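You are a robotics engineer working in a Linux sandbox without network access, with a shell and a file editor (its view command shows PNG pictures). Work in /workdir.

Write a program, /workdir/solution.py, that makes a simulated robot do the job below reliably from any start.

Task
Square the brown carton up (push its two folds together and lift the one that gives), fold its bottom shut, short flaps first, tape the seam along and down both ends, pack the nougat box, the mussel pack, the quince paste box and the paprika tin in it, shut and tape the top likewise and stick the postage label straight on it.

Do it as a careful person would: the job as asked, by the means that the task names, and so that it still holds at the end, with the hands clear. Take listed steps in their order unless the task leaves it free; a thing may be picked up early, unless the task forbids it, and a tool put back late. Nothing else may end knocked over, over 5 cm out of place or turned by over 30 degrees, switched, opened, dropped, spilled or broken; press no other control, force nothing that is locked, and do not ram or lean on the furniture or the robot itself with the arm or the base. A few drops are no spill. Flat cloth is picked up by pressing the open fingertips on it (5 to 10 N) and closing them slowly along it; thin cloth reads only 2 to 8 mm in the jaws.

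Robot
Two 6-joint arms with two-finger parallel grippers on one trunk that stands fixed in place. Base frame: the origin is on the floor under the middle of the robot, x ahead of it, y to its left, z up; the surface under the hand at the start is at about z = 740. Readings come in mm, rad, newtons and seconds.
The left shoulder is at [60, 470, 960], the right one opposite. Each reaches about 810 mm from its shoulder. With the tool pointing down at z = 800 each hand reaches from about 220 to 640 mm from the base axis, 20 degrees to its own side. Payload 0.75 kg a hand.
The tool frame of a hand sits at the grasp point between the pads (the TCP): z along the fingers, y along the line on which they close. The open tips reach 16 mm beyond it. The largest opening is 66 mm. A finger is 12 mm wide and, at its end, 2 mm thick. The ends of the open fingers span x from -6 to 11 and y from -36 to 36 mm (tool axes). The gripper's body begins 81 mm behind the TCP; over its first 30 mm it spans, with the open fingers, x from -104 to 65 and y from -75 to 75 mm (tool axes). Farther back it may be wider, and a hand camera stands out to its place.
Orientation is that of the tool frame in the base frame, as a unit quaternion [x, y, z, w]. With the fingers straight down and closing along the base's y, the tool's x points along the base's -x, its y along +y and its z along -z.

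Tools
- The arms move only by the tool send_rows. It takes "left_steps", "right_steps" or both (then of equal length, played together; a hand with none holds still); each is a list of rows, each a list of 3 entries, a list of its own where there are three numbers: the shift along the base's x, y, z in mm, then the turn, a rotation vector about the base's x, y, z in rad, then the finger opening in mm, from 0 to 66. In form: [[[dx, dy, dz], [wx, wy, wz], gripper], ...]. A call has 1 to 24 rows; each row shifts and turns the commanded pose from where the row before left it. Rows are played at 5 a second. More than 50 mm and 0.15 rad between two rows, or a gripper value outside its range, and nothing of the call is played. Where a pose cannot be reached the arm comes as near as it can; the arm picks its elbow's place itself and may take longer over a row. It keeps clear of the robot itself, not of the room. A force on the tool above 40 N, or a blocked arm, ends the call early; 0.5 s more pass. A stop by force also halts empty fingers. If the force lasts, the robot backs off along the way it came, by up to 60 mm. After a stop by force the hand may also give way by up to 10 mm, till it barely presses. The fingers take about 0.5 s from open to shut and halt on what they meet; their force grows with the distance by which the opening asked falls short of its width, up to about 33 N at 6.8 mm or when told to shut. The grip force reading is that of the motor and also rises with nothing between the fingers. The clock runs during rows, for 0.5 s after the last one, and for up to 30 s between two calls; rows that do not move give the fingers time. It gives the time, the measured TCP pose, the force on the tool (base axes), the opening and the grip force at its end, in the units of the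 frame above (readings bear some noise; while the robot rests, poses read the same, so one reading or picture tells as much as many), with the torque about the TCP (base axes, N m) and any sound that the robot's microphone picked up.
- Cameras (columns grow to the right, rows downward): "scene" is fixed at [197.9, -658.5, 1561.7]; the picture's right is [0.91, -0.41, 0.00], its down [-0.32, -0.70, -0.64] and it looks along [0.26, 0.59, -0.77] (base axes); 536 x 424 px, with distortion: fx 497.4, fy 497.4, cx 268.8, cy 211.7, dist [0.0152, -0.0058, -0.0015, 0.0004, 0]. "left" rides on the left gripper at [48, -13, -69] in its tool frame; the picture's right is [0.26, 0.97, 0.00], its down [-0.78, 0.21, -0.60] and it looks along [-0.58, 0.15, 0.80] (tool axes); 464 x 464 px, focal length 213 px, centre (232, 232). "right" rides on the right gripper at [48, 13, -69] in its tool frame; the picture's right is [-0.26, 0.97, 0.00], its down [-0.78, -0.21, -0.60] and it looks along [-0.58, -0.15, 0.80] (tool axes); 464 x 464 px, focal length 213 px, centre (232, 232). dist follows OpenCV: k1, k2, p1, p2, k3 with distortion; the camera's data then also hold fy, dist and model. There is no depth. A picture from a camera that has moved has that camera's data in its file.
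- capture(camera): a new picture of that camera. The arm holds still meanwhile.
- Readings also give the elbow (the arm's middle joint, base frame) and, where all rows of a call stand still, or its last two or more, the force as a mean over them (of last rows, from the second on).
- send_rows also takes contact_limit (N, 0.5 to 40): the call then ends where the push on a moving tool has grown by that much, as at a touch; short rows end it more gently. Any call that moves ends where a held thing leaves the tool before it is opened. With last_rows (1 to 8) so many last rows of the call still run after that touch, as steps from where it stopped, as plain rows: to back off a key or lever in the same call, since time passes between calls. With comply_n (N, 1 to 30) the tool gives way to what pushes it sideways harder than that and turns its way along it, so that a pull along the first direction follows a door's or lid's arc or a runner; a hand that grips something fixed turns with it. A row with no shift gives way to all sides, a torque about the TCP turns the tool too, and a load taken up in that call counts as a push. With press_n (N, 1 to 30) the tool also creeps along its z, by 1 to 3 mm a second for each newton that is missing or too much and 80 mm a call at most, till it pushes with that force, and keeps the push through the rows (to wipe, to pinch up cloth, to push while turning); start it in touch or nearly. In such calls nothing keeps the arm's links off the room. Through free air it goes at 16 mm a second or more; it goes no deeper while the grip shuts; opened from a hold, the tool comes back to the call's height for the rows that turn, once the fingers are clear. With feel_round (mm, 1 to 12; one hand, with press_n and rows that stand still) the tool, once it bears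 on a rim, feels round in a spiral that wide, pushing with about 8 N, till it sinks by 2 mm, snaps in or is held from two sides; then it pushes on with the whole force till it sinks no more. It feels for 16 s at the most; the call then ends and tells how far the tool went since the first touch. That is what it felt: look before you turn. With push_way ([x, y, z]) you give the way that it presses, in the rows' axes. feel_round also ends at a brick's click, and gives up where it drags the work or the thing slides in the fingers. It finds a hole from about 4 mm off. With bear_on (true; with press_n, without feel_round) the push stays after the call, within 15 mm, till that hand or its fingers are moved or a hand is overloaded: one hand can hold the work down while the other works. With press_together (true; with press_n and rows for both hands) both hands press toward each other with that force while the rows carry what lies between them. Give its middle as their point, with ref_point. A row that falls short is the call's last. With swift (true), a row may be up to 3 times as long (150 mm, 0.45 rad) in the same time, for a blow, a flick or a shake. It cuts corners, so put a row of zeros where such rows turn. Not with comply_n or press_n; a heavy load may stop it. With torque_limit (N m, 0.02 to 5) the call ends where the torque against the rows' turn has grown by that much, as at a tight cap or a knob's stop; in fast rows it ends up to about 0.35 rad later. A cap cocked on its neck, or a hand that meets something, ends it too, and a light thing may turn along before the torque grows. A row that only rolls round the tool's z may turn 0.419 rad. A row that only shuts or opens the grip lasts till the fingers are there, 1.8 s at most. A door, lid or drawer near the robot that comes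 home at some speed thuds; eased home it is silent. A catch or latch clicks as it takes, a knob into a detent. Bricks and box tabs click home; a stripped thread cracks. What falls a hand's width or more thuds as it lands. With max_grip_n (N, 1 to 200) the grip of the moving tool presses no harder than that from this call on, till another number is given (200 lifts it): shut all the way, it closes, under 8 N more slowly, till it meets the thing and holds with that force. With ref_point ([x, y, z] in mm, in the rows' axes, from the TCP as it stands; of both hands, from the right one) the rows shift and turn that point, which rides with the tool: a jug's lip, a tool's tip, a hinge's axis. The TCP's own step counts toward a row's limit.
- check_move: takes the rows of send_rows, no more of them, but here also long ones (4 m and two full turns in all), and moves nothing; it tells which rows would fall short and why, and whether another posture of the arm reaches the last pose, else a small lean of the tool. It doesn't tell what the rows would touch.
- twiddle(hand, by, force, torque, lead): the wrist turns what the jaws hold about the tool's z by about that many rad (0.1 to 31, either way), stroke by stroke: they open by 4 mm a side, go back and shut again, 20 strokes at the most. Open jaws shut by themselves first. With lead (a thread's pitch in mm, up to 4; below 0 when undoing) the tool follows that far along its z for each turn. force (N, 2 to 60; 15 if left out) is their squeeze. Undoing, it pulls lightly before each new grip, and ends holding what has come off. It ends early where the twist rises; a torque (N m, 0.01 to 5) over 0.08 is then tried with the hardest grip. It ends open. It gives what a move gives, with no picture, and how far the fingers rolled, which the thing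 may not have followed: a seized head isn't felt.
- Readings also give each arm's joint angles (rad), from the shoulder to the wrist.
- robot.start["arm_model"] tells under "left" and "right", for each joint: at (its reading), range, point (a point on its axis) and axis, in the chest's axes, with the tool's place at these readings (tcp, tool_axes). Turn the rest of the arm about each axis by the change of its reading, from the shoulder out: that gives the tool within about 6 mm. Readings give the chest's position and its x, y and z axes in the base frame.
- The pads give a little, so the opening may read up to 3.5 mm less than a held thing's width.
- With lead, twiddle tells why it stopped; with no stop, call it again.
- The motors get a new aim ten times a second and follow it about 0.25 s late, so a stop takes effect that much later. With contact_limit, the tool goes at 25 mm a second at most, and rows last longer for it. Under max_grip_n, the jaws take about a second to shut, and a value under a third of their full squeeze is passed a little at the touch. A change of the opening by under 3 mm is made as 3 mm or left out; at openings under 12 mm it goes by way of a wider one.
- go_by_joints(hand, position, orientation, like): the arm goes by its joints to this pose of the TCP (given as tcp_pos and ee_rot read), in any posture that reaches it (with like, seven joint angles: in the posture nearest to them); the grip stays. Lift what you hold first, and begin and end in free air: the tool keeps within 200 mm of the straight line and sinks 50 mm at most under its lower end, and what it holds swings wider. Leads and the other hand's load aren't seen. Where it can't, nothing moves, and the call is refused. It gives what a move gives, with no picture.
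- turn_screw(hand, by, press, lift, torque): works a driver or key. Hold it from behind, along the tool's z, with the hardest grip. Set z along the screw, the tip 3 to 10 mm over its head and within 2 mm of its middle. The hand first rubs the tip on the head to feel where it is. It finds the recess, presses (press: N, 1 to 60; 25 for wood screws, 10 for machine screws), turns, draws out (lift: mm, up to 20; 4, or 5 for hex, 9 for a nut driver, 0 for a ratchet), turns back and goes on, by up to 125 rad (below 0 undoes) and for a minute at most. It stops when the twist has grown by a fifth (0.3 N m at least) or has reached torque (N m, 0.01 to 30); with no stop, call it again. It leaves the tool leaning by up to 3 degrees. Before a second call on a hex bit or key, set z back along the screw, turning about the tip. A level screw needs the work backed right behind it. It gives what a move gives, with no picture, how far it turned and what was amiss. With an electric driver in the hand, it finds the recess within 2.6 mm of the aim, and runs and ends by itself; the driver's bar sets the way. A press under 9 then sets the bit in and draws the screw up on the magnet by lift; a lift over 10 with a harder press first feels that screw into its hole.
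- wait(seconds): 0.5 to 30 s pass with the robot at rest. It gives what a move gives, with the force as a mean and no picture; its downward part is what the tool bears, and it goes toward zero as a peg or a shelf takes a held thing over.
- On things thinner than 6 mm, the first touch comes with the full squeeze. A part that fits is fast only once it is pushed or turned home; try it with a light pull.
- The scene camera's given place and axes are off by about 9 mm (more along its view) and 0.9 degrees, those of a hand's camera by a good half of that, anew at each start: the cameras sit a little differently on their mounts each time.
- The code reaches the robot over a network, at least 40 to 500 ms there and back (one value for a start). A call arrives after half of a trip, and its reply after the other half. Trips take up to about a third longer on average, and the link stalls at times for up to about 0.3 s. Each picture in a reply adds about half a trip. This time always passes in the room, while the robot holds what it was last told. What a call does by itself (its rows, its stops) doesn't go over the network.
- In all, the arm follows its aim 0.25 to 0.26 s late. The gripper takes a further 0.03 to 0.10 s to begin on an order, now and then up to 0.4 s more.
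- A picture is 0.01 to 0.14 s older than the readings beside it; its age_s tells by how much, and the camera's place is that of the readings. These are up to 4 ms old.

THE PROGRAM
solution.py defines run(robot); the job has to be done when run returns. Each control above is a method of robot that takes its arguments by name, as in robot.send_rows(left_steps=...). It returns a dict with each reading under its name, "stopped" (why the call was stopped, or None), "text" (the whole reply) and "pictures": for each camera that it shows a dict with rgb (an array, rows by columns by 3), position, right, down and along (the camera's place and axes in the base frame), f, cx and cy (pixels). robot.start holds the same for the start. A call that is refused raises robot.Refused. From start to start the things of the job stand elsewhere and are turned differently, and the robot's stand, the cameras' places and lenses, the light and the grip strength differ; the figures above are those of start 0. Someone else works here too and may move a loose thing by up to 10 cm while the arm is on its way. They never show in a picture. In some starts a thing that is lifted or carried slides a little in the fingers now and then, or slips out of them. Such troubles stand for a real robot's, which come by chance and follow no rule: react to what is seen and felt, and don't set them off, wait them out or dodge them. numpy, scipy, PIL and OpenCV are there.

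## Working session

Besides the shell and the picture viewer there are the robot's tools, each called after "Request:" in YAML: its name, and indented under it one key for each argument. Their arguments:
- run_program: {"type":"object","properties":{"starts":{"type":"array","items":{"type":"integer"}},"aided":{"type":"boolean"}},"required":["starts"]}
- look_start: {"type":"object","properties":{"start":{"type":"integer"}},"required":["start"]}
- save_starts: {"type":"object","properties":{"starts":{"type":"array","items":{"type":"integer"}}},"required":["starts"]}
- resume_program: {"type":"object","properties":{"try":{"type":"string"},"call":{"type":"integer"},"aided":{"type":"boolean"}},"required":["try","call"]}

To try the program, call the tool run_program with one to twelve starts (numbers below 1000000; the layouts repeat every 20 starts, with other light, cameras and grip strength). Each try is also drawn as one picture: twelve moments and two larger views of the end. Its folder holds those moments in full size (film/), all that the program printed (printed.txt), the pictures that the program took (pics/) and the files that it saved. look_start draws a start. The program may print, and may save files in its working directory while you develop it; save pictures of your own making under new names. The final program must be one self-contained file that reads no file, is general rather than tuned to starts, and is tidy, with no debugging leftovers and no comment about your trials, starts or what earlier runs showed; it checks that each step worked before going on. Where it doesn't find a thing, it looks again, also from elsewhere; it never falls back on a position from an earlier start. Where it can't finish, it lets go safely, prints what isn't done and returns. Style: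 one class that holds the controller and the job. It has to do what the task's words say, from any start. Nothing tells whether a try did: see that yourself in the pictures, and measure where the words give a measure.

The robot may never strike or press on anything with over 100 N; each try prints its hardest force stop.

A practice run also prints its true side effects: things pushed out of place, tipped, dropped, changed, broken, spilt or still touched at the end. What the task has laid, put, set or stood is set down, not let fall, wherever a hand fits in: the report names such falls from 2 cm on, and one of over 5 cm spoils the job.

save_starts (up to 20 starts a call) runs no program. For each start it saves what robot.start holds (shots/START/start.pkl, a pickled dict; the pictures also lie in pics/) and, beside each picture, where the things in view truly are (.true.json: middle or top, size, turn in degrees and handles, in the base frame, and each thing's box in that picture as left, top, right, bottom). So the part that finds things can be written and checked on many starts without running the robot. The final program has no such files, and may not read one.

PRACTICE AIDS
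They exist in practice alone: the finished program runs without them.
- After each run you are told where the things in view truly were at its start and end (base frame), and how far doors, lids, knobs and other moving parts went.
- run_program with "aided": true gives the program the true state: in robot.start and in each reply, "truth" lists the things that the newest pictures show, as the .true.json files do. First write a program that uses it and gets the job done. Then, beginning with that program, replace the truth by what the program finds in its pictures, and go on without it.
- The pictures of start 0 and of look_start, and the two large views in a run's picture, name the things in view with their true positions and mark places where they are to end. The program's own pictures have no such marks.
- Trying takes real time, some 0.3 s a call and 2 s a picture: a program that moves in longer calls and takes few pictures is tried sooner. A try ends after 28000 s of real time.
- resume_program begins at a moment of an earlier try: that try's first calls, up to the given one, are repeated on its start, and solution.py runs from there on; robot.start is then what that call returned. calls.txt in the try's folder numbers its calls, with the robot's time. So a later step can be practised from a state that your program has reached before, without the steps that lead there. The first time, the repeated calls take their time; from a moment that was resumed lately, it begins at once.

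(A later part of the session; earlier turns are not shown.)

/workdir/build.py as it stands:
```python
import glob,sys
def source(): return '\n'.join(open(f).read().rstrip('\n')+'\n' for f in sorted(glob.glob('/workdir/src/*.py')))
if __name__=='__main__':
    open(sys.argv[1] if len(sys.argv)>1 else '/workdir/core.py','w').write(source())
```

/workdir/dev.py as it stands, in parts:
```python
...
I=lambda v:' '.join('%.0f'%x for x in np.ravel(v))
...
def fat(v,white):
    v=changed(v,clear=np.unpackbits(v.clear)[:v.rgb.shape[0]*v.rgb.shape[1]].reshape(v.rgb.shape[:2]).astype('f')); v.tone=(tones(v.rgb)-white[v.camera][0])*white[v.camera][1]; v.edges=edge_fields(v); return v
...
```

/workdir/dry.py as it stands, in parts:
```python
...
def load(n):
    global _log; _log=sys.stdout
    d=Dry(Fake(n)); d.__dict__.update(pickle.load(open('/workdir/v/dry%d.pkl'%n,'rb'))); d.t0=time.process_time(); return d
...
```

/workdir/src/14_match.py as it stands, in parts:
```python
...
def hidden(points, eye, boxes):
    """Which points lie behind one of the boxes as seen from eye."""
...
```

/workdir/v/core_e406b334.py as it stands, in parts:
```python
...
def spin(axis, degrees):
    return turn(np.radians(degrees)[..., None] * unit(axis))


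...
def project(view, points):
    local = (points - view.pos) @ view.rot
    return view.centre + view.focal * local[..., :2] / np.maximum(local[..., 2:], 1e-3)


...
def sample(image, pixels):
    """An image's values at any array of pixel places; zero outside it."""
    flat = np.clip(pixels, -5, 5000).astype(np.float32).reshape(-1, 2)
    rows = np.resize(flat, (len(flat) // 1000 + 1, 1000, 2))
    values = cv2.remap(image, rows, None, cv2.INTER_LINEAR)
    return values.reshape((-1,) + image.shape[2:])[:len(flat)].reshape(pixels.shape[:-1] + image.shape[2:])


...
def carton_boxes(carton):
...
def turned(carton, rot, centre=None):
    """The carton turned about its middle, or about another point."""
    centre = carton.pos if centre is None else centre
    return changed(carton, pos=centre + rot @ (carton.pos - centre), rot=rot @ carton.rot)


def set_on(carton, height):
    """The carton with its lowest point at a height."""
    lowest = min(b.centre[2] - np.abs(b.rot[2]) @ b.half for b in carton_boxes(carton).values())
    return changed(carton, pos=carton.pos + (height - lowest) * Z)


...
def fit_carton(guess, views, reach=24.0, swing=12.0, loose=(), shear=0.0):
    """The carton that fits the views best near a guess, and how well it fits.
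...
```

```bash
cd /workdir; cat src/50_square.py; cat dev.py stub_dev.py ed.py lg.sh
```

```text
    # ------------------------------------------------------------------ squaring the carton up

    def plan_open(self, flat):
        """The left tips stop one fold and later its wall; a tip of the right hand pushes the other fold and lifts it."""
        along, across, _ = flat.rot.T
        fold = flat.pos * [1, 1, 0] + self.table * Z - ((LENGTH + WIDTH) / 2 + 10) * along
        tilt, aside, side, roll = grid([22, 24, 27], np.arange(-40, 41, 10), [-36, -18, 0, 18, 36], [0, 180])
        rot, raised = (frame(np.outer(np.tan(np.radians(lean)), along) + np.outer(np.tan(np.radians(aside)), across) - Z,
                             x=along) @ spin(Z, roll) for lean in (tilt, tilt * 0 + 33))
        left_side = np.outer(side, across)
        low = touching(fold + left_side, -along, rot) + touching(np.zeros(3), Z, rot) + rot @ TIP
        early, late, right_side, roll = grid([12, 18, 24], [25, 35, 45], [-36, 0, 36], [0, 180])
        left, right, cost = [], [], 0.0

        def pad(ahead, height, part):
            tool = frame(tilted(early + part * (late - early), heading(-along)), y=along)
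            point = fold + ahead * along + np.outer(right_side, across) + height * Z
            right.append((point - tool @ (TIP + OPEN / 2 * Y), tool @ spin(Z, roll)))

        for ahead, height in ((377, 45), (377, 0), (352, 0)):
            left.append((low + height * Z, rot))
            pad(ahead, height, 0)
        for angle, push, climb in ((13, 3, 0), (35, 3, 0), (55, 6, 0), (70, 6, 22), (85, 6, 42), (100, 6, 58), (85, 3, 58),
                                   (70, 0, 58), (52, -4, 58)):
            carton = self.opened(flat, angle)
            w = wall(carton, LEFT)
            point = w.middle + left_side + BOARD * w.out + (WIDTH / 2 - climb) * w.along
            left.append((touching(point, w.out, raised), raised) if climb else (low, rot))
            cost = np.maximum(cost, crowding("left", *left[-1], carton))
            way = vec(LENGTH + WIDTH * np.cos(np.radians(angle)), WIDTH * np.sin(np.radians(angle)))
            pad(*(way - push * unit(way) - (0, 5)), np.clip((angle - 14) / 50, 0, 1))
        left.append((left[-1][0] + 70 * Z - 30 * along, raised))
        pad(LENGTH + 135, 185, 1)
        cost = cost + np.abs(tilt - 24) / 3 + np.abs(aside) / 15 + np.abs(side) / 30
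        limits = dict(want=12, least=0, touch=("table", "board"), ignore=("carton",))
        return [self.choose("left", *stacked(left), cost, opening=0, **limits),
                self.choose("right", *stacked(right), np.abs(early - 18) / 6 + np.abs(late - 35) / 15 + np.abs(right_side) / 30,
                            **limits)]

    def opened(self, flat, angle=54.0):
        """The carton as it should lie once it is opened."""
        back = 10 + WIDTH / 2 * (1 - np.cos(np.radians(angle)))
        return set_on(changed(flat, pos=flat.pos - back * flat.rot[:, 0], angle=angle), self.table)

    def buckle(self, strokes, along, height):
        """Squeezes the folds together, the right hand at a height, and lifts one; tells whether the carton gave."""
        def squeeze(force):
            return {"left": force * along - 8 * Z, "right": -force * along}

        def span():
            return norm(self.tip("left") - self.tip("right"))

        right = strokes[1]
        right.pos[:, 2] += height - right.pos[2, 2]
        self.trace(strokes, [1], pushes=squeeze(0))
        self.trace(strokes, [2], 4)
        for _ in range(3):
            short = height - self.pose("right")[0][2]
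            if abs(short) > 0.8:
                right.pos[:, 2] += short * (1 if short > 0 else 0.5)
                self.trace(strokes, [2, 2])
        self.press(squeeze(6))
        flat = span()
        for marks, force in (([3], 12), ([3] * 6, 22), ([4], 5)):
            self.trace(strokes, marks, 6.5, pushes=squeeze(force))
            if self.pose("left")[0][2] > strokes[0].pos[2, 2] + 4.5:
                raise RuntimeError("the left tips went over the fold")
        if span() < flat - 8:
            return True
        self.trace(strokes, [2], 10, pushes=squeeze(0))
        return False

    def open_up(self):
        flat, strokes = self.carton, self.plan_open(self.carton)
        right, along = strokes[1], flat.rot[:, 0]
        self.set_about(*strokes)
        self.point["right"] = TIP + OPEN / 2 * Y * np.sign(along @ right.rot[1] @ Y)
        self.glide({s.hand: [(s.pos[1] + 10 * Z, s.rot[1]), (s.pos[1] - 6 * Z, s.rot[1])] for s in strokes}, 7)
        for stroke in strokes:
            stroke.pos[:, 2] += self.pose(stroke.hand)[0][2] - stroke.pos[1, 2]
        ground = right.pos[1, 2]
        if not any(self.buckle(strokes, along, ground + higher) for higher in (8.5, 7, 10, 5.5)):
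            raise RuntimeError("the carton did not open")
        self.trace(strokes, [5], 7, pushes={"left": -8 * Z, "right": np.zeros(3)})
        if norm(self.pose("right")[0] - right.pos[5]) > 16:
            raise RuntimeError("the carton did not open far")
        self.trace(strokes, [6], 7, pushes={"left": np.zeros(3)})
        self.trace(strokes, [7, 8], 7)
        self.call("wait", seconds=3)
        self.trace(strokes, range(9, 12), 7)
        self.believe(self.opened(flat))
        self.trace(strokes, [12])
        self.point["right"] = TIP
        self.see_carton(shear=30)

    def plan_stand(self, lying, target):
        """The right hand lifts the upper flap of the near end until the carton stands on its far end."""
        along = lying.rot[:, 0]
        far = flap(target, TOP, FRONT)
        pivot = far.hinge + FLAP * far.way
        side, skew, bend, roll = grid([-60, -30, 0, 30], np.arange(-75, 76, 15), [0, 10, 20, 30], [0, 180])
        start = turned(target, spin(along, 90), pivot)

        def pinch(carton, bend):
            f = flap(carton, BOTTOM, BACK, 0)
            rot = spin(f.along, bend)
            return (f.hinge + rot @ (f.way * (FLAP - 10) + f.out * BOARD / 2) + np.outer(side, f.along),
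                    rot @ astride(f, skew, roll))

        pos, rot = pinch(lying, 0 * bend)[0], pinch(lying, bend)[1]
        path = [(pos - 45 * rot[..., 2], rot), (pos, rot), pinch(lying, bend)]
        for angle in (15, 30, 45, 60, 75, 90):
            carton = turned(target, spin(along, 90 - angle), pivot)
            carton.pos = carton.pos + (lying.pos - start.pos) * max(1 - angle / 60, 0) + 10 * Z * (angle < 60)
            path.append(pinch(carton, bend * max(1 - angle / 45, 0)))
        path.append((path[-1][0] - 45 * path[-1][1][..., 2], path[-1][1]))
        cost = crowding("right", *path[1], lying) + crowding("right", *path[-2], target)
        cost += bend / 12 + np.abs(skew) / 50 + np.abs(side + 15) / 50
        return [self.choose("right", *stacked(path), cost, opening=44, ignore=("carton",))]

    def stood(self, lying):
        carton = set_on(turned(lying, spin(lying.rot[:, 0], -90)), self.table)
        return changed(carton, pos=carton.pos + X * (np.clip(carton.pos[0], self.table_edge + 120, 420) - carton.pos[0]))

    def stand_up(self):
        target = self.stood(self.carton)
        stroke, = self.plan_stand(self.carton, target)
        self.set_about(stroke)
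        self.trace([stroke], [1], 15)
        self.trace([stroke], [2], 5, grips={"right": 14})
        self.pinch_flap()
        self.trace([stroke], range(3, 9), 15)
        self.believe(target)
        self.set_grip("right", 36)
        self.trace([stroke], [9])
        self.see_carton(shear=30)

    def plan_bend(self, carton):
        """The right hand holds the back wall by its flap while the left one pushes the folds well past square."""
        angles = [carton.angle] * 2 + list(np.linspace(carton.angle, 150, 7)[1:]) + [115, 90, 72, 72]
        side, skew, roll = grid([-40, -20, 0, 20], [-30, -15, 0, 15, 30, 45], [0, 180])
        tilt, aside, left_roll = grid([40, 50, 60], [-30, -15, 0, 15, 30], [0, 180])
        right, left, right_cost, left_cost = [], [], 0.0, 0.0
        for j, angle in enumerate(angles):
            there, off = changed(carton, angle=angle), 45 * (j in (0, len(angles) - 1))
            f = flap(there, BOTTOM, BACK, 0)
            rot = astride(f, skew, roll)
            right.append((f.hinge + f.way * (FLAP - 16) + f.out * BOARD / 2 + np.outer(side, f.along)
                          - off * rot[..., 2], rot))
            f = flap(there, BOTTOM, LEFT, 0)
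            rot = frame(tilted(tilt, heading(carton.rot[:, 0] - f.out) + aside), x=-Z) @ spin(Z, left_roll)
            point = f.hinge + 35 * f.way + 36 * f.along + f.out * (BOARD + 10 * (j < 2 or j > 9)) + off * (Z + 0.4 * f.out)
            left.append((touching(point, f.out, rot), rot))
            if j in (1, 4, 7):
                right_cost = np.maximum(right_cost, crowding("right", *right[-1], there))
                left_cost = np.maximum(left_cost, crowding("left", *left[-1], there))
        right = self.choose("right", *stacked(right), right_cost + np.abs(skew - 10) / 30 + np.abs(side + 20) / 40,
                            opening=36, ignore=("carton",))
        left = self.choose("left", *stacked(left), left_cost + np.abs(tilt - 50) / 15 + np.abs(aside) / 30,
                           opening=0, ignore=("carton",), beside=right)
        return [right, left]

    def bend_square(self):
        strokes = self.plan_bend(self.carton)
        self.set_about(*strokes)
        self.trace(strokes, [1], 15)
        self.pinch_flap()
        self.trace(strokes, range(2, 8), 8)
        self.call("wait", seconds=5)
        self.trace(strokes, range(8, 11), 10)
        self.believe(changed(self.carton, angle=76.0))
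        self.set_grip("right", 36)
        self.trace(strokes, [11])
        self.see_carton(shear=20, loose=[BOTTOM])

    def square_up(self):
        def whole_plan(flat):
            lying = self.opened(flat)
            return self.plan_open(flat) + self.plan_stand(lying, self.stood(lying))

        for _ in range(12):
            if self.carton.angle < 20 and self.carton.rot[2, 2] > 0.9:
                self.bring(whole_plan, self.drag, (420, -230, -75), (45, 70, 20))
                self.attempt(self.open_up)
            elif self.carton.rot[2, 1] > -0.9:
                self.attempt(self.stand_up)
            elif self.carton.angle < 68:
                self.bring(self.plan_bend, self.carry, (*self.carton.pos[:2], heading(self.carton.rot[:, 0])))
                self.attempt(self.bend_square)
            else:
                return
        raise RuntimeError("the carton does not stand square")
import sys, glob, pickle, time, traceback, os, copy
sys.path.insert(0,'/workdir')
import build
_src=build.source(); _core='/workdir/v/core_%x.py'%(__import__('zlib').crc32(_src.encode()))
if not os.path.exists(_core): open(_core,'w').write(_src)
exec(compile(_src,_core,'exec'))
np.set_printoptions(suppress=True,precision=2,linewidth=200)
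_log=None
def say(*a):
    global _log
    if _log is None: _log=open('log.txt','w')
    print(*a,file=_log,flush=True)
I=lambda v:' '.join('%.0f'%x for x in np.ravel(v))
def carton_truth(truth,old=None):
    T={t['name'].replace('brown carton ',''):t for t in truth}
    ths=[T[n]['now'] if n[0] in 'lr' else 180-T[n]['now'] for n in T if n.endswith(' wall')]
    if not ths and old is None: return None
    th=ths[0] if ths else old.angle; e=vec(np.cos(np.radians(th)),0,np.sin(np.radians(th))); m=vec(e[2],0,-e[0])
    C={'front':-72.5*e-1.85*Z,'back':72.5*e+1.85*Z,'left':-105*X-1.85*m,'right':105*X+1.85*m}
    P,Q=[],[]
    for n,t in T.items():
        w=n.split()
        if n=='brown carton': P.append(C['front']);Q.append(t['centre'])
        elif n.endswith(' wall'): P.append(C[w[0]]);Q.append(t['centre'])
        elif n.endswith(' flap'): P.append(C[w[0]]+Y*(48.5 if w[0] in('front','back') else 45)*(1 if w[1]=='top' else -1));Q.append(t['pivot'])
    P,Q=np.array(P),np.array(Q,float)
    if len(P)<3: return None
    R=Rotation.align_vectors(Q-Q.mean(0),P-P.mean(0))[0].as_matrix(); c=Q.mean(0)-R@P.mean(0)
    F=np.zeros((2,4)) if old is None else old.flaps.copy(); seen=np.zeros((2,4),bool)
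    for n,t in T.items():
        if n.endswith(' flap'): ij=int(n.split()[1]=='top'),'frbl'.index(n[0]); F[ij]=t['now']; seen[ij]=True
    return Record(pos=c,rot=R,angle=th,flaps=F,seen=seen,res=np.abs(P@R.T+c-Q).max())
TN={'label':'postage label','gun':'red tape gun'}
def kstr(k): return 'c %s yaw %.1f up %s th %.0f fl %s | %s'%(I(k.pos),heading(k.rot[:,0]),I(k.rot[2]*100),k.angle,I(k.flaps[0]),I(k.flaps[1]))
def slim(v): return changed(v,tone=None,edges=None,clear=np.packbits(v.clear>0.5))
def fat(v,white):
    v=changed(v,clear=np.unpackbits(v.clear)[:v.rgb.shape[0]*v.rgb.shape[1]].reshape(v.rgb.shape[:2]).astype('f')); v.tone=(tones(v.rgb)-white[v.camera][0])*white[v.camera][1]; v.edges=edge_fields(v); return v
class Dev(Packer):
    verbose=False; depth=0
    def __init__(s,robot):
        s.n=0; s.truth={}; s.fresh=[]; s.T=np.eye(3),np.zeros(3); s.done=[]; s.k=None; s.npic=0
        Packer.__init__(s,robot); st=robot.start
        if st['t']>0:
            for f in sorted(glob.glob('/workdir/runs/*/ck_%.2f.pkl'%st['t']))[::-1]:
                d=pickle.load(open(f,'rb'))
                if all(np.allclose(d['now'][h+'_tcp_pos'],st[h+'_tcp_pos'],atol=.5) for h in SIDE):
                    d.pop('now'); s.__dict__.update(d); s.sealed=set(s.sealed); s.taped|=s.sealed; s.fix(); say('loaded',f); break
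            else: print('NO CHECKPOINT'); raise SystemExit
    def fix(s):
        if isinstance(s.inside,list):
            k=s.carton; s.inside={n:box((s.world['carton with '+n].centre-k.pos)@k.rot,2*s.world['carton with '+n].half,k.rot.T@s.world['carton with '+n].rot) for n in s.inside}
    def ck(s,name=''):
        s.call('wait',seconds=.5)
        d={k:v for k,v in s.__dict__.items() if k not in('robot','troubles','verbose','depth','until')}
        pickle.dump(d,open('ck_%.2f.pkl'%s.now['t'],'wb')); say('CK',name,'call',s.n,'t %.0f'%s.now['t'])
    def call(s,name,**kw):
        try: r=Packer.call(s,name,**kw)
        except s.robot.Refused as e: say('  REFUSED',name,e); raise
        s.n+=1
        if name=='capture':
            s.fresh=[t for t in s.fresh if t['t']>s.now['t']-25]+[dict(t,t=s.now['t']) for t in r.get('truth',[])]
            for t in r.get('truth',[]): s.truth[t['name']]=t
        if r.get('stopped'): say('  [%d] STOPPED'%s.n,r['stopped'][:140])
        for k in r:
            if 'out of reach' in k or ('heard' in k and str(r[k]).replace('rip','').strip(', ')): say('  [%d] !'%s.n,k[:30],r[k])
        return r
    def rep(s,*hs,tag=''):
        out=[]
        for h in hs:
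            p,R=s.pose(h); pc,Rc=s.goal(h)
            out.append(f"{h[0]} {I(p)} e {I(p-pc)} F {I(s.now[h+'_force'])}"+(f" gap {s.gap(h)}" if s.grip[h]<66 else ''))
        say(f"    [{s.n}]",tag,' | '.join(out),str(s.now.get('heard','')))
    def follow(s,paths,*a,**k):
        Packer.follow(s,paths,*a,**k)
        if s.verbose and sys._getframe(1).f_code.co_name not in('pass_through','settle'): s.rep(*paths,tag=where())
    def mine(s,p): return s.T[0]@vec(*p)+s.T[1]
    def true_carton(s):
        last=max([t['t'] for t in s.fresh]+[0]); k=carton_truth([t for t in s.fresh if t['t']>=last-12],s.k)
        if k is None: return None
        s.k=k; return changed(k,pos=s.mine(k.pos),rot=s.T[0]@k.rot)
    def state(s,tag=''):
        s.call('capture',camera='scene'); k=s.true_carton(); say('    ',tag,'true',k and kstr(k)); return k
    def centre(s,n):
        t=s.things[n]; return t.place[:3]+(t.shape.boxes[0].centre if n in GOODS else 0)
    def align(s):
        ns=[n for n in s.things if TN.get(n,n) in s.truth]; k=carton_truth(list(s.truth.values()))
        if not ns: return
        P=np.array([s.truth[TN.get(n,n)]['centre'] for n in ns]+[k.pos]); Q=np.array([s.centre(n) for n in ns]+[s.carton.pos])
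        R=Rotation.align_vectors((Q-Q.mean(0))*[1,1,0],(P-P.mean(0))*[1,1,0])[0].as_matrix(); t=Q.mean(0)-R@P.mean(0); t[2]=s.table-TABLE; s.T=R,t
        say('frame: yaw %.1f shift at centre'%heading(R[:,0]),I(s.mine((400,-150,740))-(400,-150,740)),'res',[I(r) for r in P@R.T+t-Q],'edge %.0f'%s.table_edge,[n for n in('leaflet','basin') if n not in s.world])
    def map_table(s,views):
        Packer.map_table(s,views); s.align(); say('offsets',[np.degrees(s.offset[h]) for h in SIDE],kstr(s.carton))
    def match_carton(s,guesses,views,**f):
        t0=time.process_time(); k=Packer.match_carton(guesses,views,**f); t=s.true_carton()
        pickle.dump(dict(guesses=guesses,views=[slim(v) for v in views],f=f,white=s.white,true=t,fit=k,table=s.table,world=s.world),open('fit_%04d.pkl'%s.n,'wb'))
        say('   [%d] fit %.2f'%(s.n,k.score),kstr(k),'(%s, %.0f s)'%(''.join(v.camera[0] for v in views),time.process_time()-t0))
        if t: say('         true   ',kstr(t),' err',I(k.pos-t.pos),'%.1f'%wrap(heading(k.rot[:,0])-heading(t.rot[:,0]),360))
        return k
    def place_flat(s,fit):
        Packer.place_flat(s,fit); t=s.true_carton(); say('   flat e %.2f c %.2f'%(fit.edge,fit.colour),kstr(s.carton),'| true',t and kstr(t))
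    def spot(s,n,views,*a):
        old=s.things[n]; r=Packer.spot(s,n,views,*a); t=s.truth.get(TN.get(n,n)); f=refine(s.things[n].shape,s.things[n].place,views,first=3)
        pickle.dump(dict(name=n,thing=old,views=[slim(v) for v in views],white=s.white,true=t and dict(t,mine=s.mine(t['centre'])),table=s.table,world=s.world),open('spot_%04d.pkl'%s.n,'wb'))
        say('   [%d] spot'%s.n,n,'moved',r and '%.1f'%r,'e %.2f c %.2f'%(f.edge,f.colour),I(s.things[n].place),*(['err',I(s.centre(n)-s.mine(t['centre'])),'%.1f'%wrap(s.things[n].place[3]-t['yaw']-heading(s.T[0][:,0]),90),'tilt',t['tilt']] if t else [])); return r
    def tape_cover(s):
        r=Packer.tape_cover(s); say('   tape cover',np.array(r)); return r
    def best_place(s,plan,usual,spread):
        t0=time.process_time(); pl,l=Packer.best_place(s,plan,usual,spread); k=put_at(s.carton,*pl)
        say('  place',I(k.pos[:2]),'%.0f'%wrap(heading(k.rot[:,0]),180),'strain %.1f'%l,'now',I(s.carton.pos[:2]),'%.0f'%wrap(heading(s.carton.rot[:,0]),180),'strain %.1f'%s.strain(plan,s.carton),'(%.0f s)'%(time.process_time()-t0)); return pl,l
    def attempt(s,step,*a):
        name=step.__name__+' '+' '.join(str(x) if not isinstance(x,Record) else I(x.pos[:2]) for x in a)
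        s.ck(name)
        if getattr(s,'until',None) and s.until(s,name): raise SystemExit
        def logged(*a):
            try: step(*a)
            except s.troubles as e: s.fails=getattr(s,'fails',0)+1; say('  FAILED',name,':',e,'@',' < '.join('%s:%d'%(f.name,f.lineno) for f in traceback.extract_tb(e.__traceback__)[::-1][:5] if 'core' in f.filename)); raise
        logged.__name__=step.__name__
        return Packer.attempt(s,logged,*a)
    def steps(s):
        def wrapped(n,f):
            def g():
                say('==',n,'t %.0f'%s.now['t'])
                try: f()
                except s.troubles as e: say('GAVE UP',e,'@',' < '.join('%s:%d'%(f.name,f.lineno) for f in traceback.extract_tb(e.__traceback__)[::-1][:6] if 'core' in f.filename)); raise
                s.done.append(n)
            return g
        return {n:wrapped(n,f) for n,f in Packer.steps(s).items() if n not in s.done}
def where():
    f=sys._getframe(1)
    while f and f.f_code.co_name in('follow','glide','trace','shift','press','set_grip','roll_to','where'): f=f.f_back
    return '%s:%d'%(f.f_code.co_name,f.f_lineno)
def why(d,h,q,opening=None,touch=(),ignore=()):
    c,r,soft=d.balls(h,q,opening); out=[]
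    for n,b in d.world.items():
        if n.startswith(tuple(ignore)): continue
        f=soft if n.startswith(tuple(touch)) else 0; D=box_distance(b,c[...,f:,:])-r[f:]; j,m=np.unravel_index(D.argmin(),D.shape)
        p,R=forward(h,q[j]); out.append((D.min(),n,j,I((c[j,m+f]-p)@R)))
    return '; '.join('%s %.0f @%d (%s)'%(n,x,j,l) for x,n,j,l in sorted(out)[:2])
def go(robot,until=None,verbose=True,**kw):
    d=Dev(robot); d.until=until; d.verbose=verbose; d.__dict__.update(kw)
    try: d.work()
    except SystemExit: pass
    except Exception: say(traceback.format_exc()); print(traceback.format_exc()[-300:])
    say('end t %.0f calls %d'%(d.now['t'],d.n)); return d
def choose_dev(s,hand,pos,rot,cost=0.0,want=20.0,least=3.0,leap=(),opening=OPEN,touch=(),ignore=(),beside=None):
    st=[];f=sys._getframe(1)
    while f and len(st)<8: st.append(f.f_code.co_name); f=f.f_back
    talk=getattr(s,'talk',True) and not set(st)&{'strain','reach_toward','meeting_spot','peek','easiest'} and st[3:4]!=['pack_good'] or getattr(s,'talk',0)==2
    try: b=Packer.choose(s,hand,pos,rot,cost,want,least,leap,opening,touch,ignore,beside)
    except RuntimeError:
        if talk:
            try: b=Packer.choose(s,hand,pos,rot,cost,want,-200,leap,opening,touch,ignore); say('   no option',hand,sys._getframe(1).f_code.co_name,why(s,hand,b.q,opening,touch,ignore))
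            except RuntimeError:
                P,R=np.broadcast_arrays(np.asarray(pos,float)[...,None],rot); q=np.concatenate([inverse(hand,P[...,0],R,f) for f in(0,1)]); r=q-s.offset[hand]
                say('   no option',hand,sys._getframe(1).f_code.co_name,'of',len(q),'reach',(q[...,2]>ELBOW_BEND+.43).sum(0),'limits',((np.minimum(r-LOW,HIGH-r).min(-1)>.05)&(np.abs(r[...,4])>.2)&(q[...,2]>ELBOW_BEND+.43)).sum(0))
        raise
    if talk and s.clearance(hand,b.q,opening,touch,ignore+('arm',)).min()<min(want,10)-5: say('   tight',hand,sys._getframe(1).f_code.co_name,why(s,hand,b.q,opening,touch,ignore))
    return b
Dev.choose=choose_dev
exec(open('/workdir/dev.py').read())
def run(robot): go(robot,until=lambda s,n:getattr(s,'fails',0)>=4 or s.now['t']>1900)
def sub(f,a,b,n=1):
    f=f if '.' in f else __import__('glob').glob('/workdir/src/%s*'%f)[0]
    s=open(f).read(); assert a in s,(f,a); assert n==0 or s.count(a)==1,('ambiguous',f,a); open(f,'w').write(s.replace(a,b))
def between_(f,a,b,new):
    f=f if '.' in f else __import__('glob').glob('/workdir/src/%s*'%f)[0]
    s=open(f).read(); i=s.index(a); j=s.index(b,i+1) if b else len(s); open(f,'w').write(s[:i]+new+s[j:])
#!/bin/bash
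# compact log: lg.sh RUN [v]  (v: with motion lines)
R=$(ls -d /workdir/runs/$1* | head -1)
if [ "$2" = v ]; then cat $R/log.txt; else grep -v '^    \[' $R/log.txt; fi | sed -e 's/up [-0-9]* [-0-9]* [-0-9]* //' -e 's/^ *true  *c [-0-9]* [-0-9]* [-0-9]* yaw [-0-9.]* /   T /' | awk '/^   T /{printf " ##%s\n",$0;p=0;next}{if(p)printf "\n";printf "%s",$0;p=1}END{print ""}' | cut -c1-${W:-230}
```

```bash
cd /workdir; export OMP_NUM_THREADS=1 OPENBLAS_NUM_THREADS=1; W=200 ./lg.sh 096_start104 | sed -n '/turning it over/,$p' | head -40; ls runs/096_start104/fit_*| tail; cat ckl.py; cat src/14_match.py
```

```text
== turning it over t 537
CK roll_over  call 273 t 538
   [281] fit 0.32 c 354 -140 859 yaw -22.1 th 90 fl 90 90 90 90 | 0 0 0 0 (lrs, 0 s) ##   T th 87 fl 90 90 90 91 | 1 1 0 -1  err -1 2 0 -0.5
  [297] STOPPED stopped in row 3 (right hand): the force on the tool passed its limit at 58 N (the readings are from after the stop); the commanded pose is 
  FAILED roll_over  : stopped in row 3 (right hand): the force on the tool passed its limit at 58 N (the readings are from after the stop); the commanded pose is now the measured one @ follow:926 < gl
   [305] fit 0.29 c 329 -127 859 yaw -22.6 th 90 fl 90 90 90 90 | 0 0 0 0 (lrs, 0 s) ##   T th 87 fl 90 90 90 90 | 2 1 0 -1  err 4 -2 71 179.7
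   [310] fit 0.33 c 324 -125 859 yaw -22.3 th 90 fl 90 90 90 90 | 0 0 0 0 (lrslrs, 1 s) ##   T th 87 fl 90 90 90 90 | 2 1 0 -1  err -1 0 72 180.0
CK roll_over  call 311 t 600
   [318] fit 0.26 c 326 -120 859 yaw -18.8 th 90 fl 90 90 90 90 | 0 0 0 0 (lrs, 0 s) ##   T th 87 fl 90 90 90 90 | 2 1 0 -1  err 1 6 71 -176.5
   [318] fit 0.26 c 326 -120 859 yaw -18.8 th 90 fl 90 90 90 90 | 0 0 0 0 (lrs, 1 s) ##   T th 87 fl 90 90 90 90 | 2 1 0 -1  err 1 6 71 -176.6
  FAILED roll_over  : the carton slid from the hands @ roll_over:2123
   [335] fit 0.32 c 329 -129 859 yaw -24.7 th 90 fl 90 90 90 90 | 0 0 0 0 (lrs, 0 s) ##   T th 87 fl 90 90 90 90 | 2 1 1 -1  err 4 -2 72 179.4
   [340] fit 0.35 c 325 -127 859 yaw -24.2 th 90 fl 90 90 90 90 | 0 0 0 0 (lrslrs, 1 s) ##   T th 87 fl 90 90 90 90 | 2 1 1 -1  err -0 -0 71 179.9
CK roll_over  call 341 t 641
   [347] fit 0.25 c 325 -122 859 yaw -21.0 th 90 fl 90 90 90 90 | 0 0 0 0 (lrs, 0 s) ##   T th 87 fl 90 90 90 90 | 2 1 1 -1  err 0 4 71 -176.9
   [347] fit 0.25 c 326 -123 859 yaw -20.9 th 90 fl 90 90 90 90 | 0 0 0 0 (lrs, 1 s) ##   T th 87 fl 90 90 90 90 | 2 1 1 -1  err 1 4 71 -176.8
  FAILED roll_over  : the carton slid from the hands @ roll_over:2123
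   [364] fit 0.29 c 331 -130 859 yaw -29.6 th 90 fl 90 90 90 90 | 0 0 0 0 (lrs, 0 s) ##   T th 87 fl 90 90 90 90 | 2 1 11 -1  err 2 -0 71 178.1
   [369] fit 0.32 c 330 -124 859 yaw -25.6 th 90 fl 90 90 90 90 | 0 0 0 0 (lrslrs, 1 s) ##   T th 87 fl 90 90 90 90 | 2 1 11 -1  err 1 6 71 -177.8
   [369] fit 0.22 c 302 -358 814 yaw -4.2 th 90 fl 90 90 90 90 | 0 0 0 0 (lrslrs, 6 s) ##   T th 87 fl 90 90 90 90 | 2 1 11 -1  err -27 -229 26 -156.5
   [374] fit 0.35 c 331 -123 859 yaw -26.6 th 90 fl 90 90 90 90 | 0 0 0 0 (lrslrslrs, 2 s) ##   T th 87 fl 90 90 90 90 | 2 1 11 -1  err 1 6 71 -178.9
CK roll_over  call 375 t 698
   [382] fit 0.25 c 331 -125 859 yaw -25.0 th 90 fl 90 90 90 90 | 0 0 0 0 (lrs, 0 s) ##   T th 87 fl 90 90 90 90 | 2 1 11 -1  err 2 4 71 -177.2
   [382] fit 0.25 c 331 -125 859 yaw -25.0 th 90 fl 90 90 90 90 | 0 0 0 0 (lrs, 0 s) ##   T th 87 fl 90 90 90 90 | 2 1 11 -1  err 2 4 71 -177.3
  FAILED roll_over  : the carton slid from the hands @ roll_over:2123
   [402] fit 0.29 c 346 -121 859 yaw -27.3 th 90 fl 90 90 90 90 | 0 0 0 0 (lrs, 0 s) ##   T th 87 fl 90 90 90 90 | 2 1 15 -1  err 2 0 71 178.7
   [407] fit 0.31 c 346 -116 859 yaw -25.2 th 90 fl 90 90 90 90 | 0 0 0 0 (lrslrs, 2 s) ##   T th 87 fl 90 90 90 90 | 2 1 15 -1  err 2 6 71 -179.2
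   [407] fit 0.22 c 305 -294 814 yaw -3.7 th 90 fl 90 90 90 90 | 0 0 0 0 (lrslrs, 5 s) ##   T th 87 fl 90 90 90 90 | 2 1 15 -1  err -38 -173 26 -157.7
   [413] fit 0.35 c 346 -116 859 yaw -25.2 th 90 fl 90 90 90 90 | 0 0 0 0 (lrslrslrs, 3 s) ##   T th 87 fl 90 90 90 90 | 2 1 15 -1  err 2 6 71 -179.2
CK roll_over  call 414 t 772
end t 772 calls 414
runs/096_start104/fit_0335.pkl
runs/096_start104/fit_0340.pkl
runs/096_start104/fit_0347.pkl
runs/096_start104/fit_0364.pkl
runs/096_start104/fit_0369.pkl
runs/096_start104/fit_0374.pkl
runs/096_start104/fit_0382.pkl
runs/096_start104/fit_0402.pkl
runs/096_start104/fit_0407.pkl
runs/096_start104/fit_0413.pkl
exec(open('/workdir/dev.py').read())
_log=sys.stdout
class Fake:
    class Refused(Exception): pass
    def __init__(s): s.start=pickle.load(open('/workdir/shots/0/start.pkl','rb'))
def ck(run,name,which=0):
    L=[l for l in open(glob.glob('/workdir/runs/%s*/log.txt'%run)[0]) if l.startswith('CK '+name)][which]; t=float(L.split()[-1])
    f=min(glob.glob('/workdir/runs/%s*/ck_*.pkl'%run),key=lambda f:abs(float(f.split('ck_')[1][:-4])-t))
    d=Dev(Fake()); d.__dict__.update(pickle.load(open(f,'rb'))); return d

def edge_fields(view):
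    """Three ever sharper maps of how surely an edge runs through each pixel, by its doubled angle."""
    smooth = cv2.GaussianBlur(view.tone, (0, 0), 0.6)
    across, down = (cv2.Sobel(smooth, cv2.CV_32F, 1 - k, k) / 8 for k in range(2))
    xx, yy, xy = ((a * b).sum(-1) for a, b in ((across, across), (down, down), (across, down)))
    field = np.stack([xx - yy, 2 * xy], -1) * (view.clear / (xx + yy + 0.03 ** 2))[..., None]
    return [np.dstack([cv2.GaussianBlur(field, (0, 0), blur), view.clear]) for blur in (3.0, 1.5, 0.7)]


def strokes(starts, ends, step=9.0):
    """Points along straight edges, each with the edge's direction: rows of six numbers."""
    rows = []
    for start, end in zip(np.array(starts, float), np.array(ends, float)):
        count = max(int(norm(end - start) / step), 1)
        part = (np.arange(count)[:, None] + 0.5) / count
        rows.append(np.hstack([start + part * (end - start), np.tile(unit(end - start), (count, 1))]))
    return np.vstack(rows)


def box_edges(b, step=9.0):
    """The edges of a box; those of a thin one are the rim of its middle plane."""
    half = np.where(b.half < 2.5, 0, b.half)
    corners = np.unique(np.array(list(itertools.product((-1, 1), repeat=3))) * half, axis=0)
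    pairs = np.array([(p, q) for p, q in itertools.combinations(corners, 2) if (p != q).sum() == 1])
    return strokes(*(pairs @ b.rot.T + b.centre).swapaxes(0, 1), step)


def ring(centre, radius):
    corners = vec(*centre) + radius * spin(Z, np.arange(0, 361, 12.0)) @ X
    return strokes(corners[:-1], corners[1:], radius)


def spots(colour, xs, ys, z):
    """Places on a level face, each with the tones that it should show and their spread."""
    points = plane(xs, ys, z).reshape(-1, 3)
    return np.hstack([points, np.tile(np.ravel(COLOURS[colour]), (len(points), 1))])


def hidden(points, eye, boxes):
    """Which points lie behind one of the boxes as seen from eye."""
    way = unit(eye - points)
    result = np.zeros(points.shape[:-1], bool)
    for b in boxes:
        start, slope = (points - b.centre) @ b.rot, way @ b.rot + 1e-9
        first, last = np.sort([(side * (b.half - 0.4) - start) / slope for side in (-1, 1)], 0)
        result |= np.maximum(first.max(-1), 0) < last.min(-1)
    return result


def edge_votes(view, points, ways, level):
    """How well edges show at points of the world (-1 to 1), and whether the view can tell."""
    pixels = project(view, points)
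    way = project(view, points + ways) - pixels
    x, y = way[..., 0], way[..., 1]
    field = sample(view.edges[level], pixels)
    return (field[..., 0] * (y * y - x * x) - field[..., 1] * 2 * x * y) / (x * x + y * y + 1e-3), field[..., 2]


def colour_votes(view, points, colours):
    """How well points of the world show their colours (0 to 1), and whether the view can tell."""
    pixels = project(view, points)
    off = (sample(view.tone, pixels) - colours[..., :3]) / colours[..., 3:]
    known = sample(view.clear, pixels) * ((view.pos - points)[..., 2] > 0.35 * norm(view.pos - points))
    return known * np.exp(-0.5 * (off * off).sum(-1)), known


def placed(points, places, shift=True):
    """Points of a thing at each of its places, which are rows of x, y, z and yaw."""
    turned = points @ np.swapaxes(about(2, np.radians(places[..., 3])), -1, -2)
    return turned + places[..., None, :3] * shift


def agreement(shape, places, views, level, near=None):
    """How well a shape's edges and colours show at each of its places.

    What each view can see of the shape is worked out for the place near; without it, only what
    shows from above is used.
    """
    sums = np.zeros((4, len(places)))
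    for view in views:
        eye = 1e5 * Z if near is None else (view.pos - near[:3]) @ spin(Z, near[3])
        edges, marks = (rows[~hidden(rows[:, :3], eye, shape.boxes)] for rows in (shape.edges, shape.spots))
        if near is None:
            edges = edges[::len(edges) // 40 + 1]
        votes = edge_votes(view, placed(edges[:, :3], places), placed(edges[:, 3:], places, False), level)
        sums += np.array([vote.sum(-1) for vote in votes + colour_votes(view, placed(marks[:, :3], places), marks[:, 3:])])
    return sums[0] / (sums[1] + 0.2 * len(shape.edges)), sums[2] / (sums[3] + 0.3 * len(shape.spots) + 1e-6)


def best_views(shape, place, views, count=8):
    """The views that show a thing best."""
    points = placed(shape.edges[:, :3], place)
    worth = [sample(v.clear, project(v, points)).mean() * v.focal[0] / max(norm(v.pos - place[:3]), 250) for v in views]
    return [views[i] for i in np.argsort(worth)[::-1][:count] if worth[i] > 0]


def refine(shape, place, views, height=False, first=0):
    """Moves a shape from a rough place to where it fits best; gives the place and how well it fits."""
    views = best_views(shape, place, views)
    degree = np.degrees(1 / norm(shape.edges[:, :2]).mean())
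    moves = np.column_stack(grid(*[[0, -1, 1]] * 2, [0, -1, 1] if height else [0], [0, -degree, degree]))
    for level, step in ((0, 5.0), (1, 2.0), (2, 1.0), (2, 0.4))[first:]:
        for _ in range(8):
            edge, colour = agreement(shape, place + step * moves, views, level, place)
            best = np.argmax(edge + 0.3 * colour * (level == 0))
            place = place + step * moves[best]
            if not best:
                break
    return Record(place=place, edge=edge[best], colour=colour[best], score=edge[best] + 0.6 * colour[best])


def search(shape, views, low, high, z, yaws, tries=4):
    """The best fit of a shape whose origin lies within a level rectangle."""
    step = np.clip(norm(shape.edges[:, :2]).mean() / 8, 7, 12)
    places = np.column_stack(grid(np.arange(low[0], high[0], step), np.arange(low[1], high[1], step), [z], yaws))
    marks = shape.spots[::len(shape.spots) // 8 + 1]
    if len(places) > 3000:
        merit = []
        for some in np.array_split(places, len(places) // 3000):
            points = placed(marks[:, :3], some)
            votes, known = np.sum([colour_votes(view, points, marks[:, 3:]) for view in views], 0)
            merit.append((votes / (known + 0.5)).sum(-1))
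        places = places[np.argsort(np.concatenate(merit))[-3000:]]
    edge, colour = agreement(shape, places, views, 0)
    score, fits = edge + 0.3 * colour, []
    for _ in range(tries):
        place = places[np.argmax(score)]
        fits.append(refine(shape, place, views))
        score[(norm(places[:, :2] - place[:2]) < 2.5 * step) & (np.abs(places[:, 3] - place[3]) < 25)] = -1
    return max(fits, key=lambda fit: fit.score)
```

```bash
cd /workdir; export OMP_NUM_THREADS=1 OPENBLAS_NUM_THREADS=1; cat > t10.py <<'E'
exec(open('/workdir/ckl.py').read())
def seam(k,views,end=BOTTOM):
    out=k.rot[:,1]*(2*end-1)
    pts=k.pos+out*(HINGE[0]+3)+np.outer(np.linspace(-90,90,10),k.rot[:,0]); pts=np.vstack([pts+k.rot[:,2]*s for s in(-10,10)])
    v=n=0
    for view in views:
        px=project(view,pts); ok=(sample(view.clear,px)>.99)&~hidden(pts,view.pos,carton_boxes(k).values())
        w=sample(view.tone,px)[...,1:].sum(-1); v+=(w[ok]>0.75).sum(); n+=ok.sum()
        if ok.any(): print('     ',view.camera,ok.sum(),np.percentile(w[ok],[10,50,90]))
    return v,n
for f in sys.argv[1:]:
    d=pickle.load(open(f,'rb')); views=[fat(v,d['white']) for v in d['views']]
    g=d['guesses'][0]; g2=set_on(turned(g,spin(g.rot[:,2],180)),d['table'])
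    print(f,'true up',I(d['true'].rot[2]*100))
    for G in (g,g2):
        k=fit_carton(G,views,reach=48,swing=12,loose={TOP}); print('  up',I(k.rot[2]*100),'%.2f'%k.score,seam(k,views))
E
python3 t10.py runs/096_start104/fit_0{281,305,310,335,364}.pkl; ls runs/096_start101/fit_*; grep -n "roll_over" -A4 runs/096_start101/log.txt | cut -c1-120
```

```text
runs/096_start104/fit_0281.pkl true up 0 -100 -0
      left 4 [0.59 0.7  0.79]
      right 20 [0.94 1.05 1.22]
      scene 20 [0.87 1.05 1.15]
  up -0 -100 -0 0.32 (np.int64(41), np.int64(44))
  up -0 100 -0 0.25 (np.int64(0), np.int64(0))
runs/096_start104/fit_0305.pkl true up 0 100 0
      left 20 [0.43 0.53 0.69]
      right 20 [0.46 0.5  0.54]
  up -0 -100 -0 0.29 (np.int64(2), np.int64(40))
  up -0 100 -0 0.33 (np.int64(0), np.int64(0))
runs/096_start104/fit_0310.pkl true up 0 100 0
      left 20 [0.43 0.53 0.73]
      right 20 [0.48 0.5  0.53]
      left 17 [0.5  0.52 0.59]
      right 20 [0.48 0.5  0.67]
  up -0 -100 -0 0.33 (np.int64(3), np.int64(77))
  up -0 100 -0 0.37 (np.int64(0), np.int64(0))
runs/096_start104/fit_0335.pkl true up -0 100 0
      left 20 [0.45 0.53 0.79]
      right 20 [0.47 0.51 0.52]
  up -0 -100 -0 0.32 (np.int64(3), np.int64(40))
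  up -0 100 -0 0.37 (np.int64(0), np.int64(0))
runs/096_start104/fit_0364.pkl true up 0 100 0
      left 20 [0.47 0.52 0.72]
      right 20 [0.47 0.5  0.53]
  up -0 -100 -0 0.29 (np.int64(2), np.int64(40))
  up 0 100 -0 0.36 (np.int64(0), np.int64(0))
runs/096_start101/fit_0063.pkl
runs/096_start101/fit_0082.pkl
runs/096_start101/fit_0101.pkl
runs/096_start101/fit_0107.pkl
runs/096_start101/fit_0118.pkl
runs/096_start101/fit_0124.pkl
runs/096_start101/fit_0136.pkl
runs/096_start101/fit_0141.pkl
runs/096_start101/fit_0151.pkl
runs/096_start101/fit_0158.pkl
runs/096_start101/fit_0171.pkl
runs/096_start101/fit_0178.pkl
runs/096_start101/fit_0193.pkl
runs/096_start101/fit_0200.pkl
runs/096_start101/fit_0209.pkl
runs/096_start101/fit_0212.pkl
runs/096_start101/fit_0258.pkl
runs/096_start101/fit_0271.pkl
runs/096_start101/fit_0298.pkl
runs/096_start101/fit_0306.pkl
runs/096_start101/fit_0315.pkl
runs/096_start101/fit_0321.pkl
runs/096_start101/fit_0331.pkl
runs/096_start101/fit_0380.pkl
runs/096_start101/fit_0423.pkl
runs/096_start101/fit_0469.pkl
runs/096_start101/fit_0520.pkl
runs/096_start101/fit_0549.pkl
runs/096_start101/fit_0556.pkl
runs/096_start101/fit_0566.pkl
runs/096_start101/fit_0574.pkl
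runs/096_start101/fit_0589.pkl
runs/096_start101/fit_0596.pkl
runs/096_start101/fit_0611.pkl
runs/096_start101/fit_0618.pkl
runs/096_start101/fit_0627.pkl
runs/096_start101/fit_0673.pkl
runs/096_start101/fit_0697.pkl
runs/096_start101/fit_0757.pkl
144:CK roll_over  call 264 t 538
145-   [271] fit 0.26 c 375 -193 864 yaw -20.6 up 0 -100 0 th 90 fl 90 90 90 90 | 0 0 0 0 (lrs, 0 s)
146-         true    c 376 -193 863 yaw -20.6 up -0 -100 0 th 88 fl 90 90 90 90 | 1 -0 0 -0  err -1 1 0 -0.0
147:    [272] roll_over:2112 l 402 -95 864 e -1 -1 -3 F -6 6 3 gap 0.0 | r 336 -290 858 e 1 0 -2 F -6 -1 7 
148:    [276] roll_over:2114 l 396 -104 868 e -2 1 1 F -11 13 1 gap 0.0 | r 341 -279 857 e 1 0 -2 F -5 -1 3 
149:    [277] roll_over:2115 l 397 -105 867 e -2 0 -0 F -1 24 2 gap 0.0 | r 341 -279 858 e 2 1 -2 F -12 -16 6 
150:    [278] roll_over:2119 l 394 -104 874 e -4 1 -5 F 5 13 -10 gap 0.0 | r 341 -278 871 e 1 1 -1 F 1 -14 -11 
151:    [279] roll_over:2119 l 395 -104 895 e -3 1 -7 F 6 13 -9 gap 0.0 | r 340 -277 892 e 0 1 -2 F 1 -16 -10 
152:    [280] roll_over:2119 l 396 -105 910 e -2 1 -5 F 6 13 -8 gap 0.0 | r 339 -277 905 e 1 0 -2 F 0 -16 -7 
153:    [281] roll_over:2119 l 396 -104 913 e -3 1 -7 F 5 14 -9 gap 0.0 | r 340 -277 908 e 1 1 -2 F -10 -13 7 
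154:    [282] roll_over:2119 l 396 -105 910 e -2 1 -5 F 1 20 2 gap 0.0 | r 342 -278 903 e 2 -1 -1 F -9 -12 8 
155:    [283] roll_over:2119 l 397 -105 894 e -2 1 -5 F 8 11 3 gap 0.0 | r 343 -277 887 e 2 -0 -1 F -9 -11 9 
156:    [284] roll_over:2119 l 396 -105 887 e -3 1 -4 F 6 14 2 gap 0.0 | r 343 -278 881 e 2 -1 1 F -9 -10 9 
157:    [285] roll_over:2119 l 396 -105 879 e -2 0 -5 F 8 11 1 gap 0.0 | r 343 -278 873 e 2 -1 -0 F -10 -12 9 
158:    [286] roll_over:2119 l 394 -105 878 e -4 0 -8 F 8 10 -8 gap 0.0 | r 344 -279 876 e 1 0 -0 F -8 -10 -6 
159:    [287] roll_over:2119 l 396 -106 878 e -3 -0 -2 F 8 9 3 gap 0.0 | r 343 -278 874 e -1 1 0 F -9 -14 -6 
160:    [288] roll_over:2119 l 395 -107 867 e -3 -1 -0 F 6 10 4 gap 0.0 | r 345 -279 863 e 0 0 -2 F -6 -15 -8 
161:    [289] roll_over:2119 l 397 -108 857 e -1 -2 9 F 6 12 8 gap 0.0 | r 344 -278 847 e 0 -0 -0 F 6 -13 -7 
162:    [290] roll_over:2119 l 396 -106 825 e -3 -0 1 F 7 11 5 gap 0.0 | r 343 -276 824 e 2 1 0 F -1 -16 4 
163:    [291] roll_over:2119 l 395 -105 810 e -4 0 -1 F 2 18 5 gap 0.0 | r 341 -275 811 e -0 2 0 F -8 -15 6 
164:    [292] roll_over:2125 l 396 -106 808 e -2 -0 -3 F -5 7 4 gap 0.0 | r 341 -275 809 e 0 2 -1 F 2 -0 4 
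165:    [293] roll_over:2126 l 412 -67 870 e 0 1 -1 F 10 -13 -6 gap 0.0 | r 327 -315 867 e -0 -1 -4 F 8 3 -5 
166-   [298] fit 0.35 c 366 -190 793 yaw 160.6 up -0 100 0 th 90 fl 90 90 90 90 | 0 0 0 3 (lrs, 1 s)
167-         true    c 365 -189 792 yaw 159.9 up -0 100 1 th 88 fl 90 90 90 90 | 1 -0 1 0  err 1 -1 0 0.6
168-== packing it t 588
169-  place 391 -137 -27 strain 4.3 now 366 -190 -19 strain 6.5 (3 s)
```

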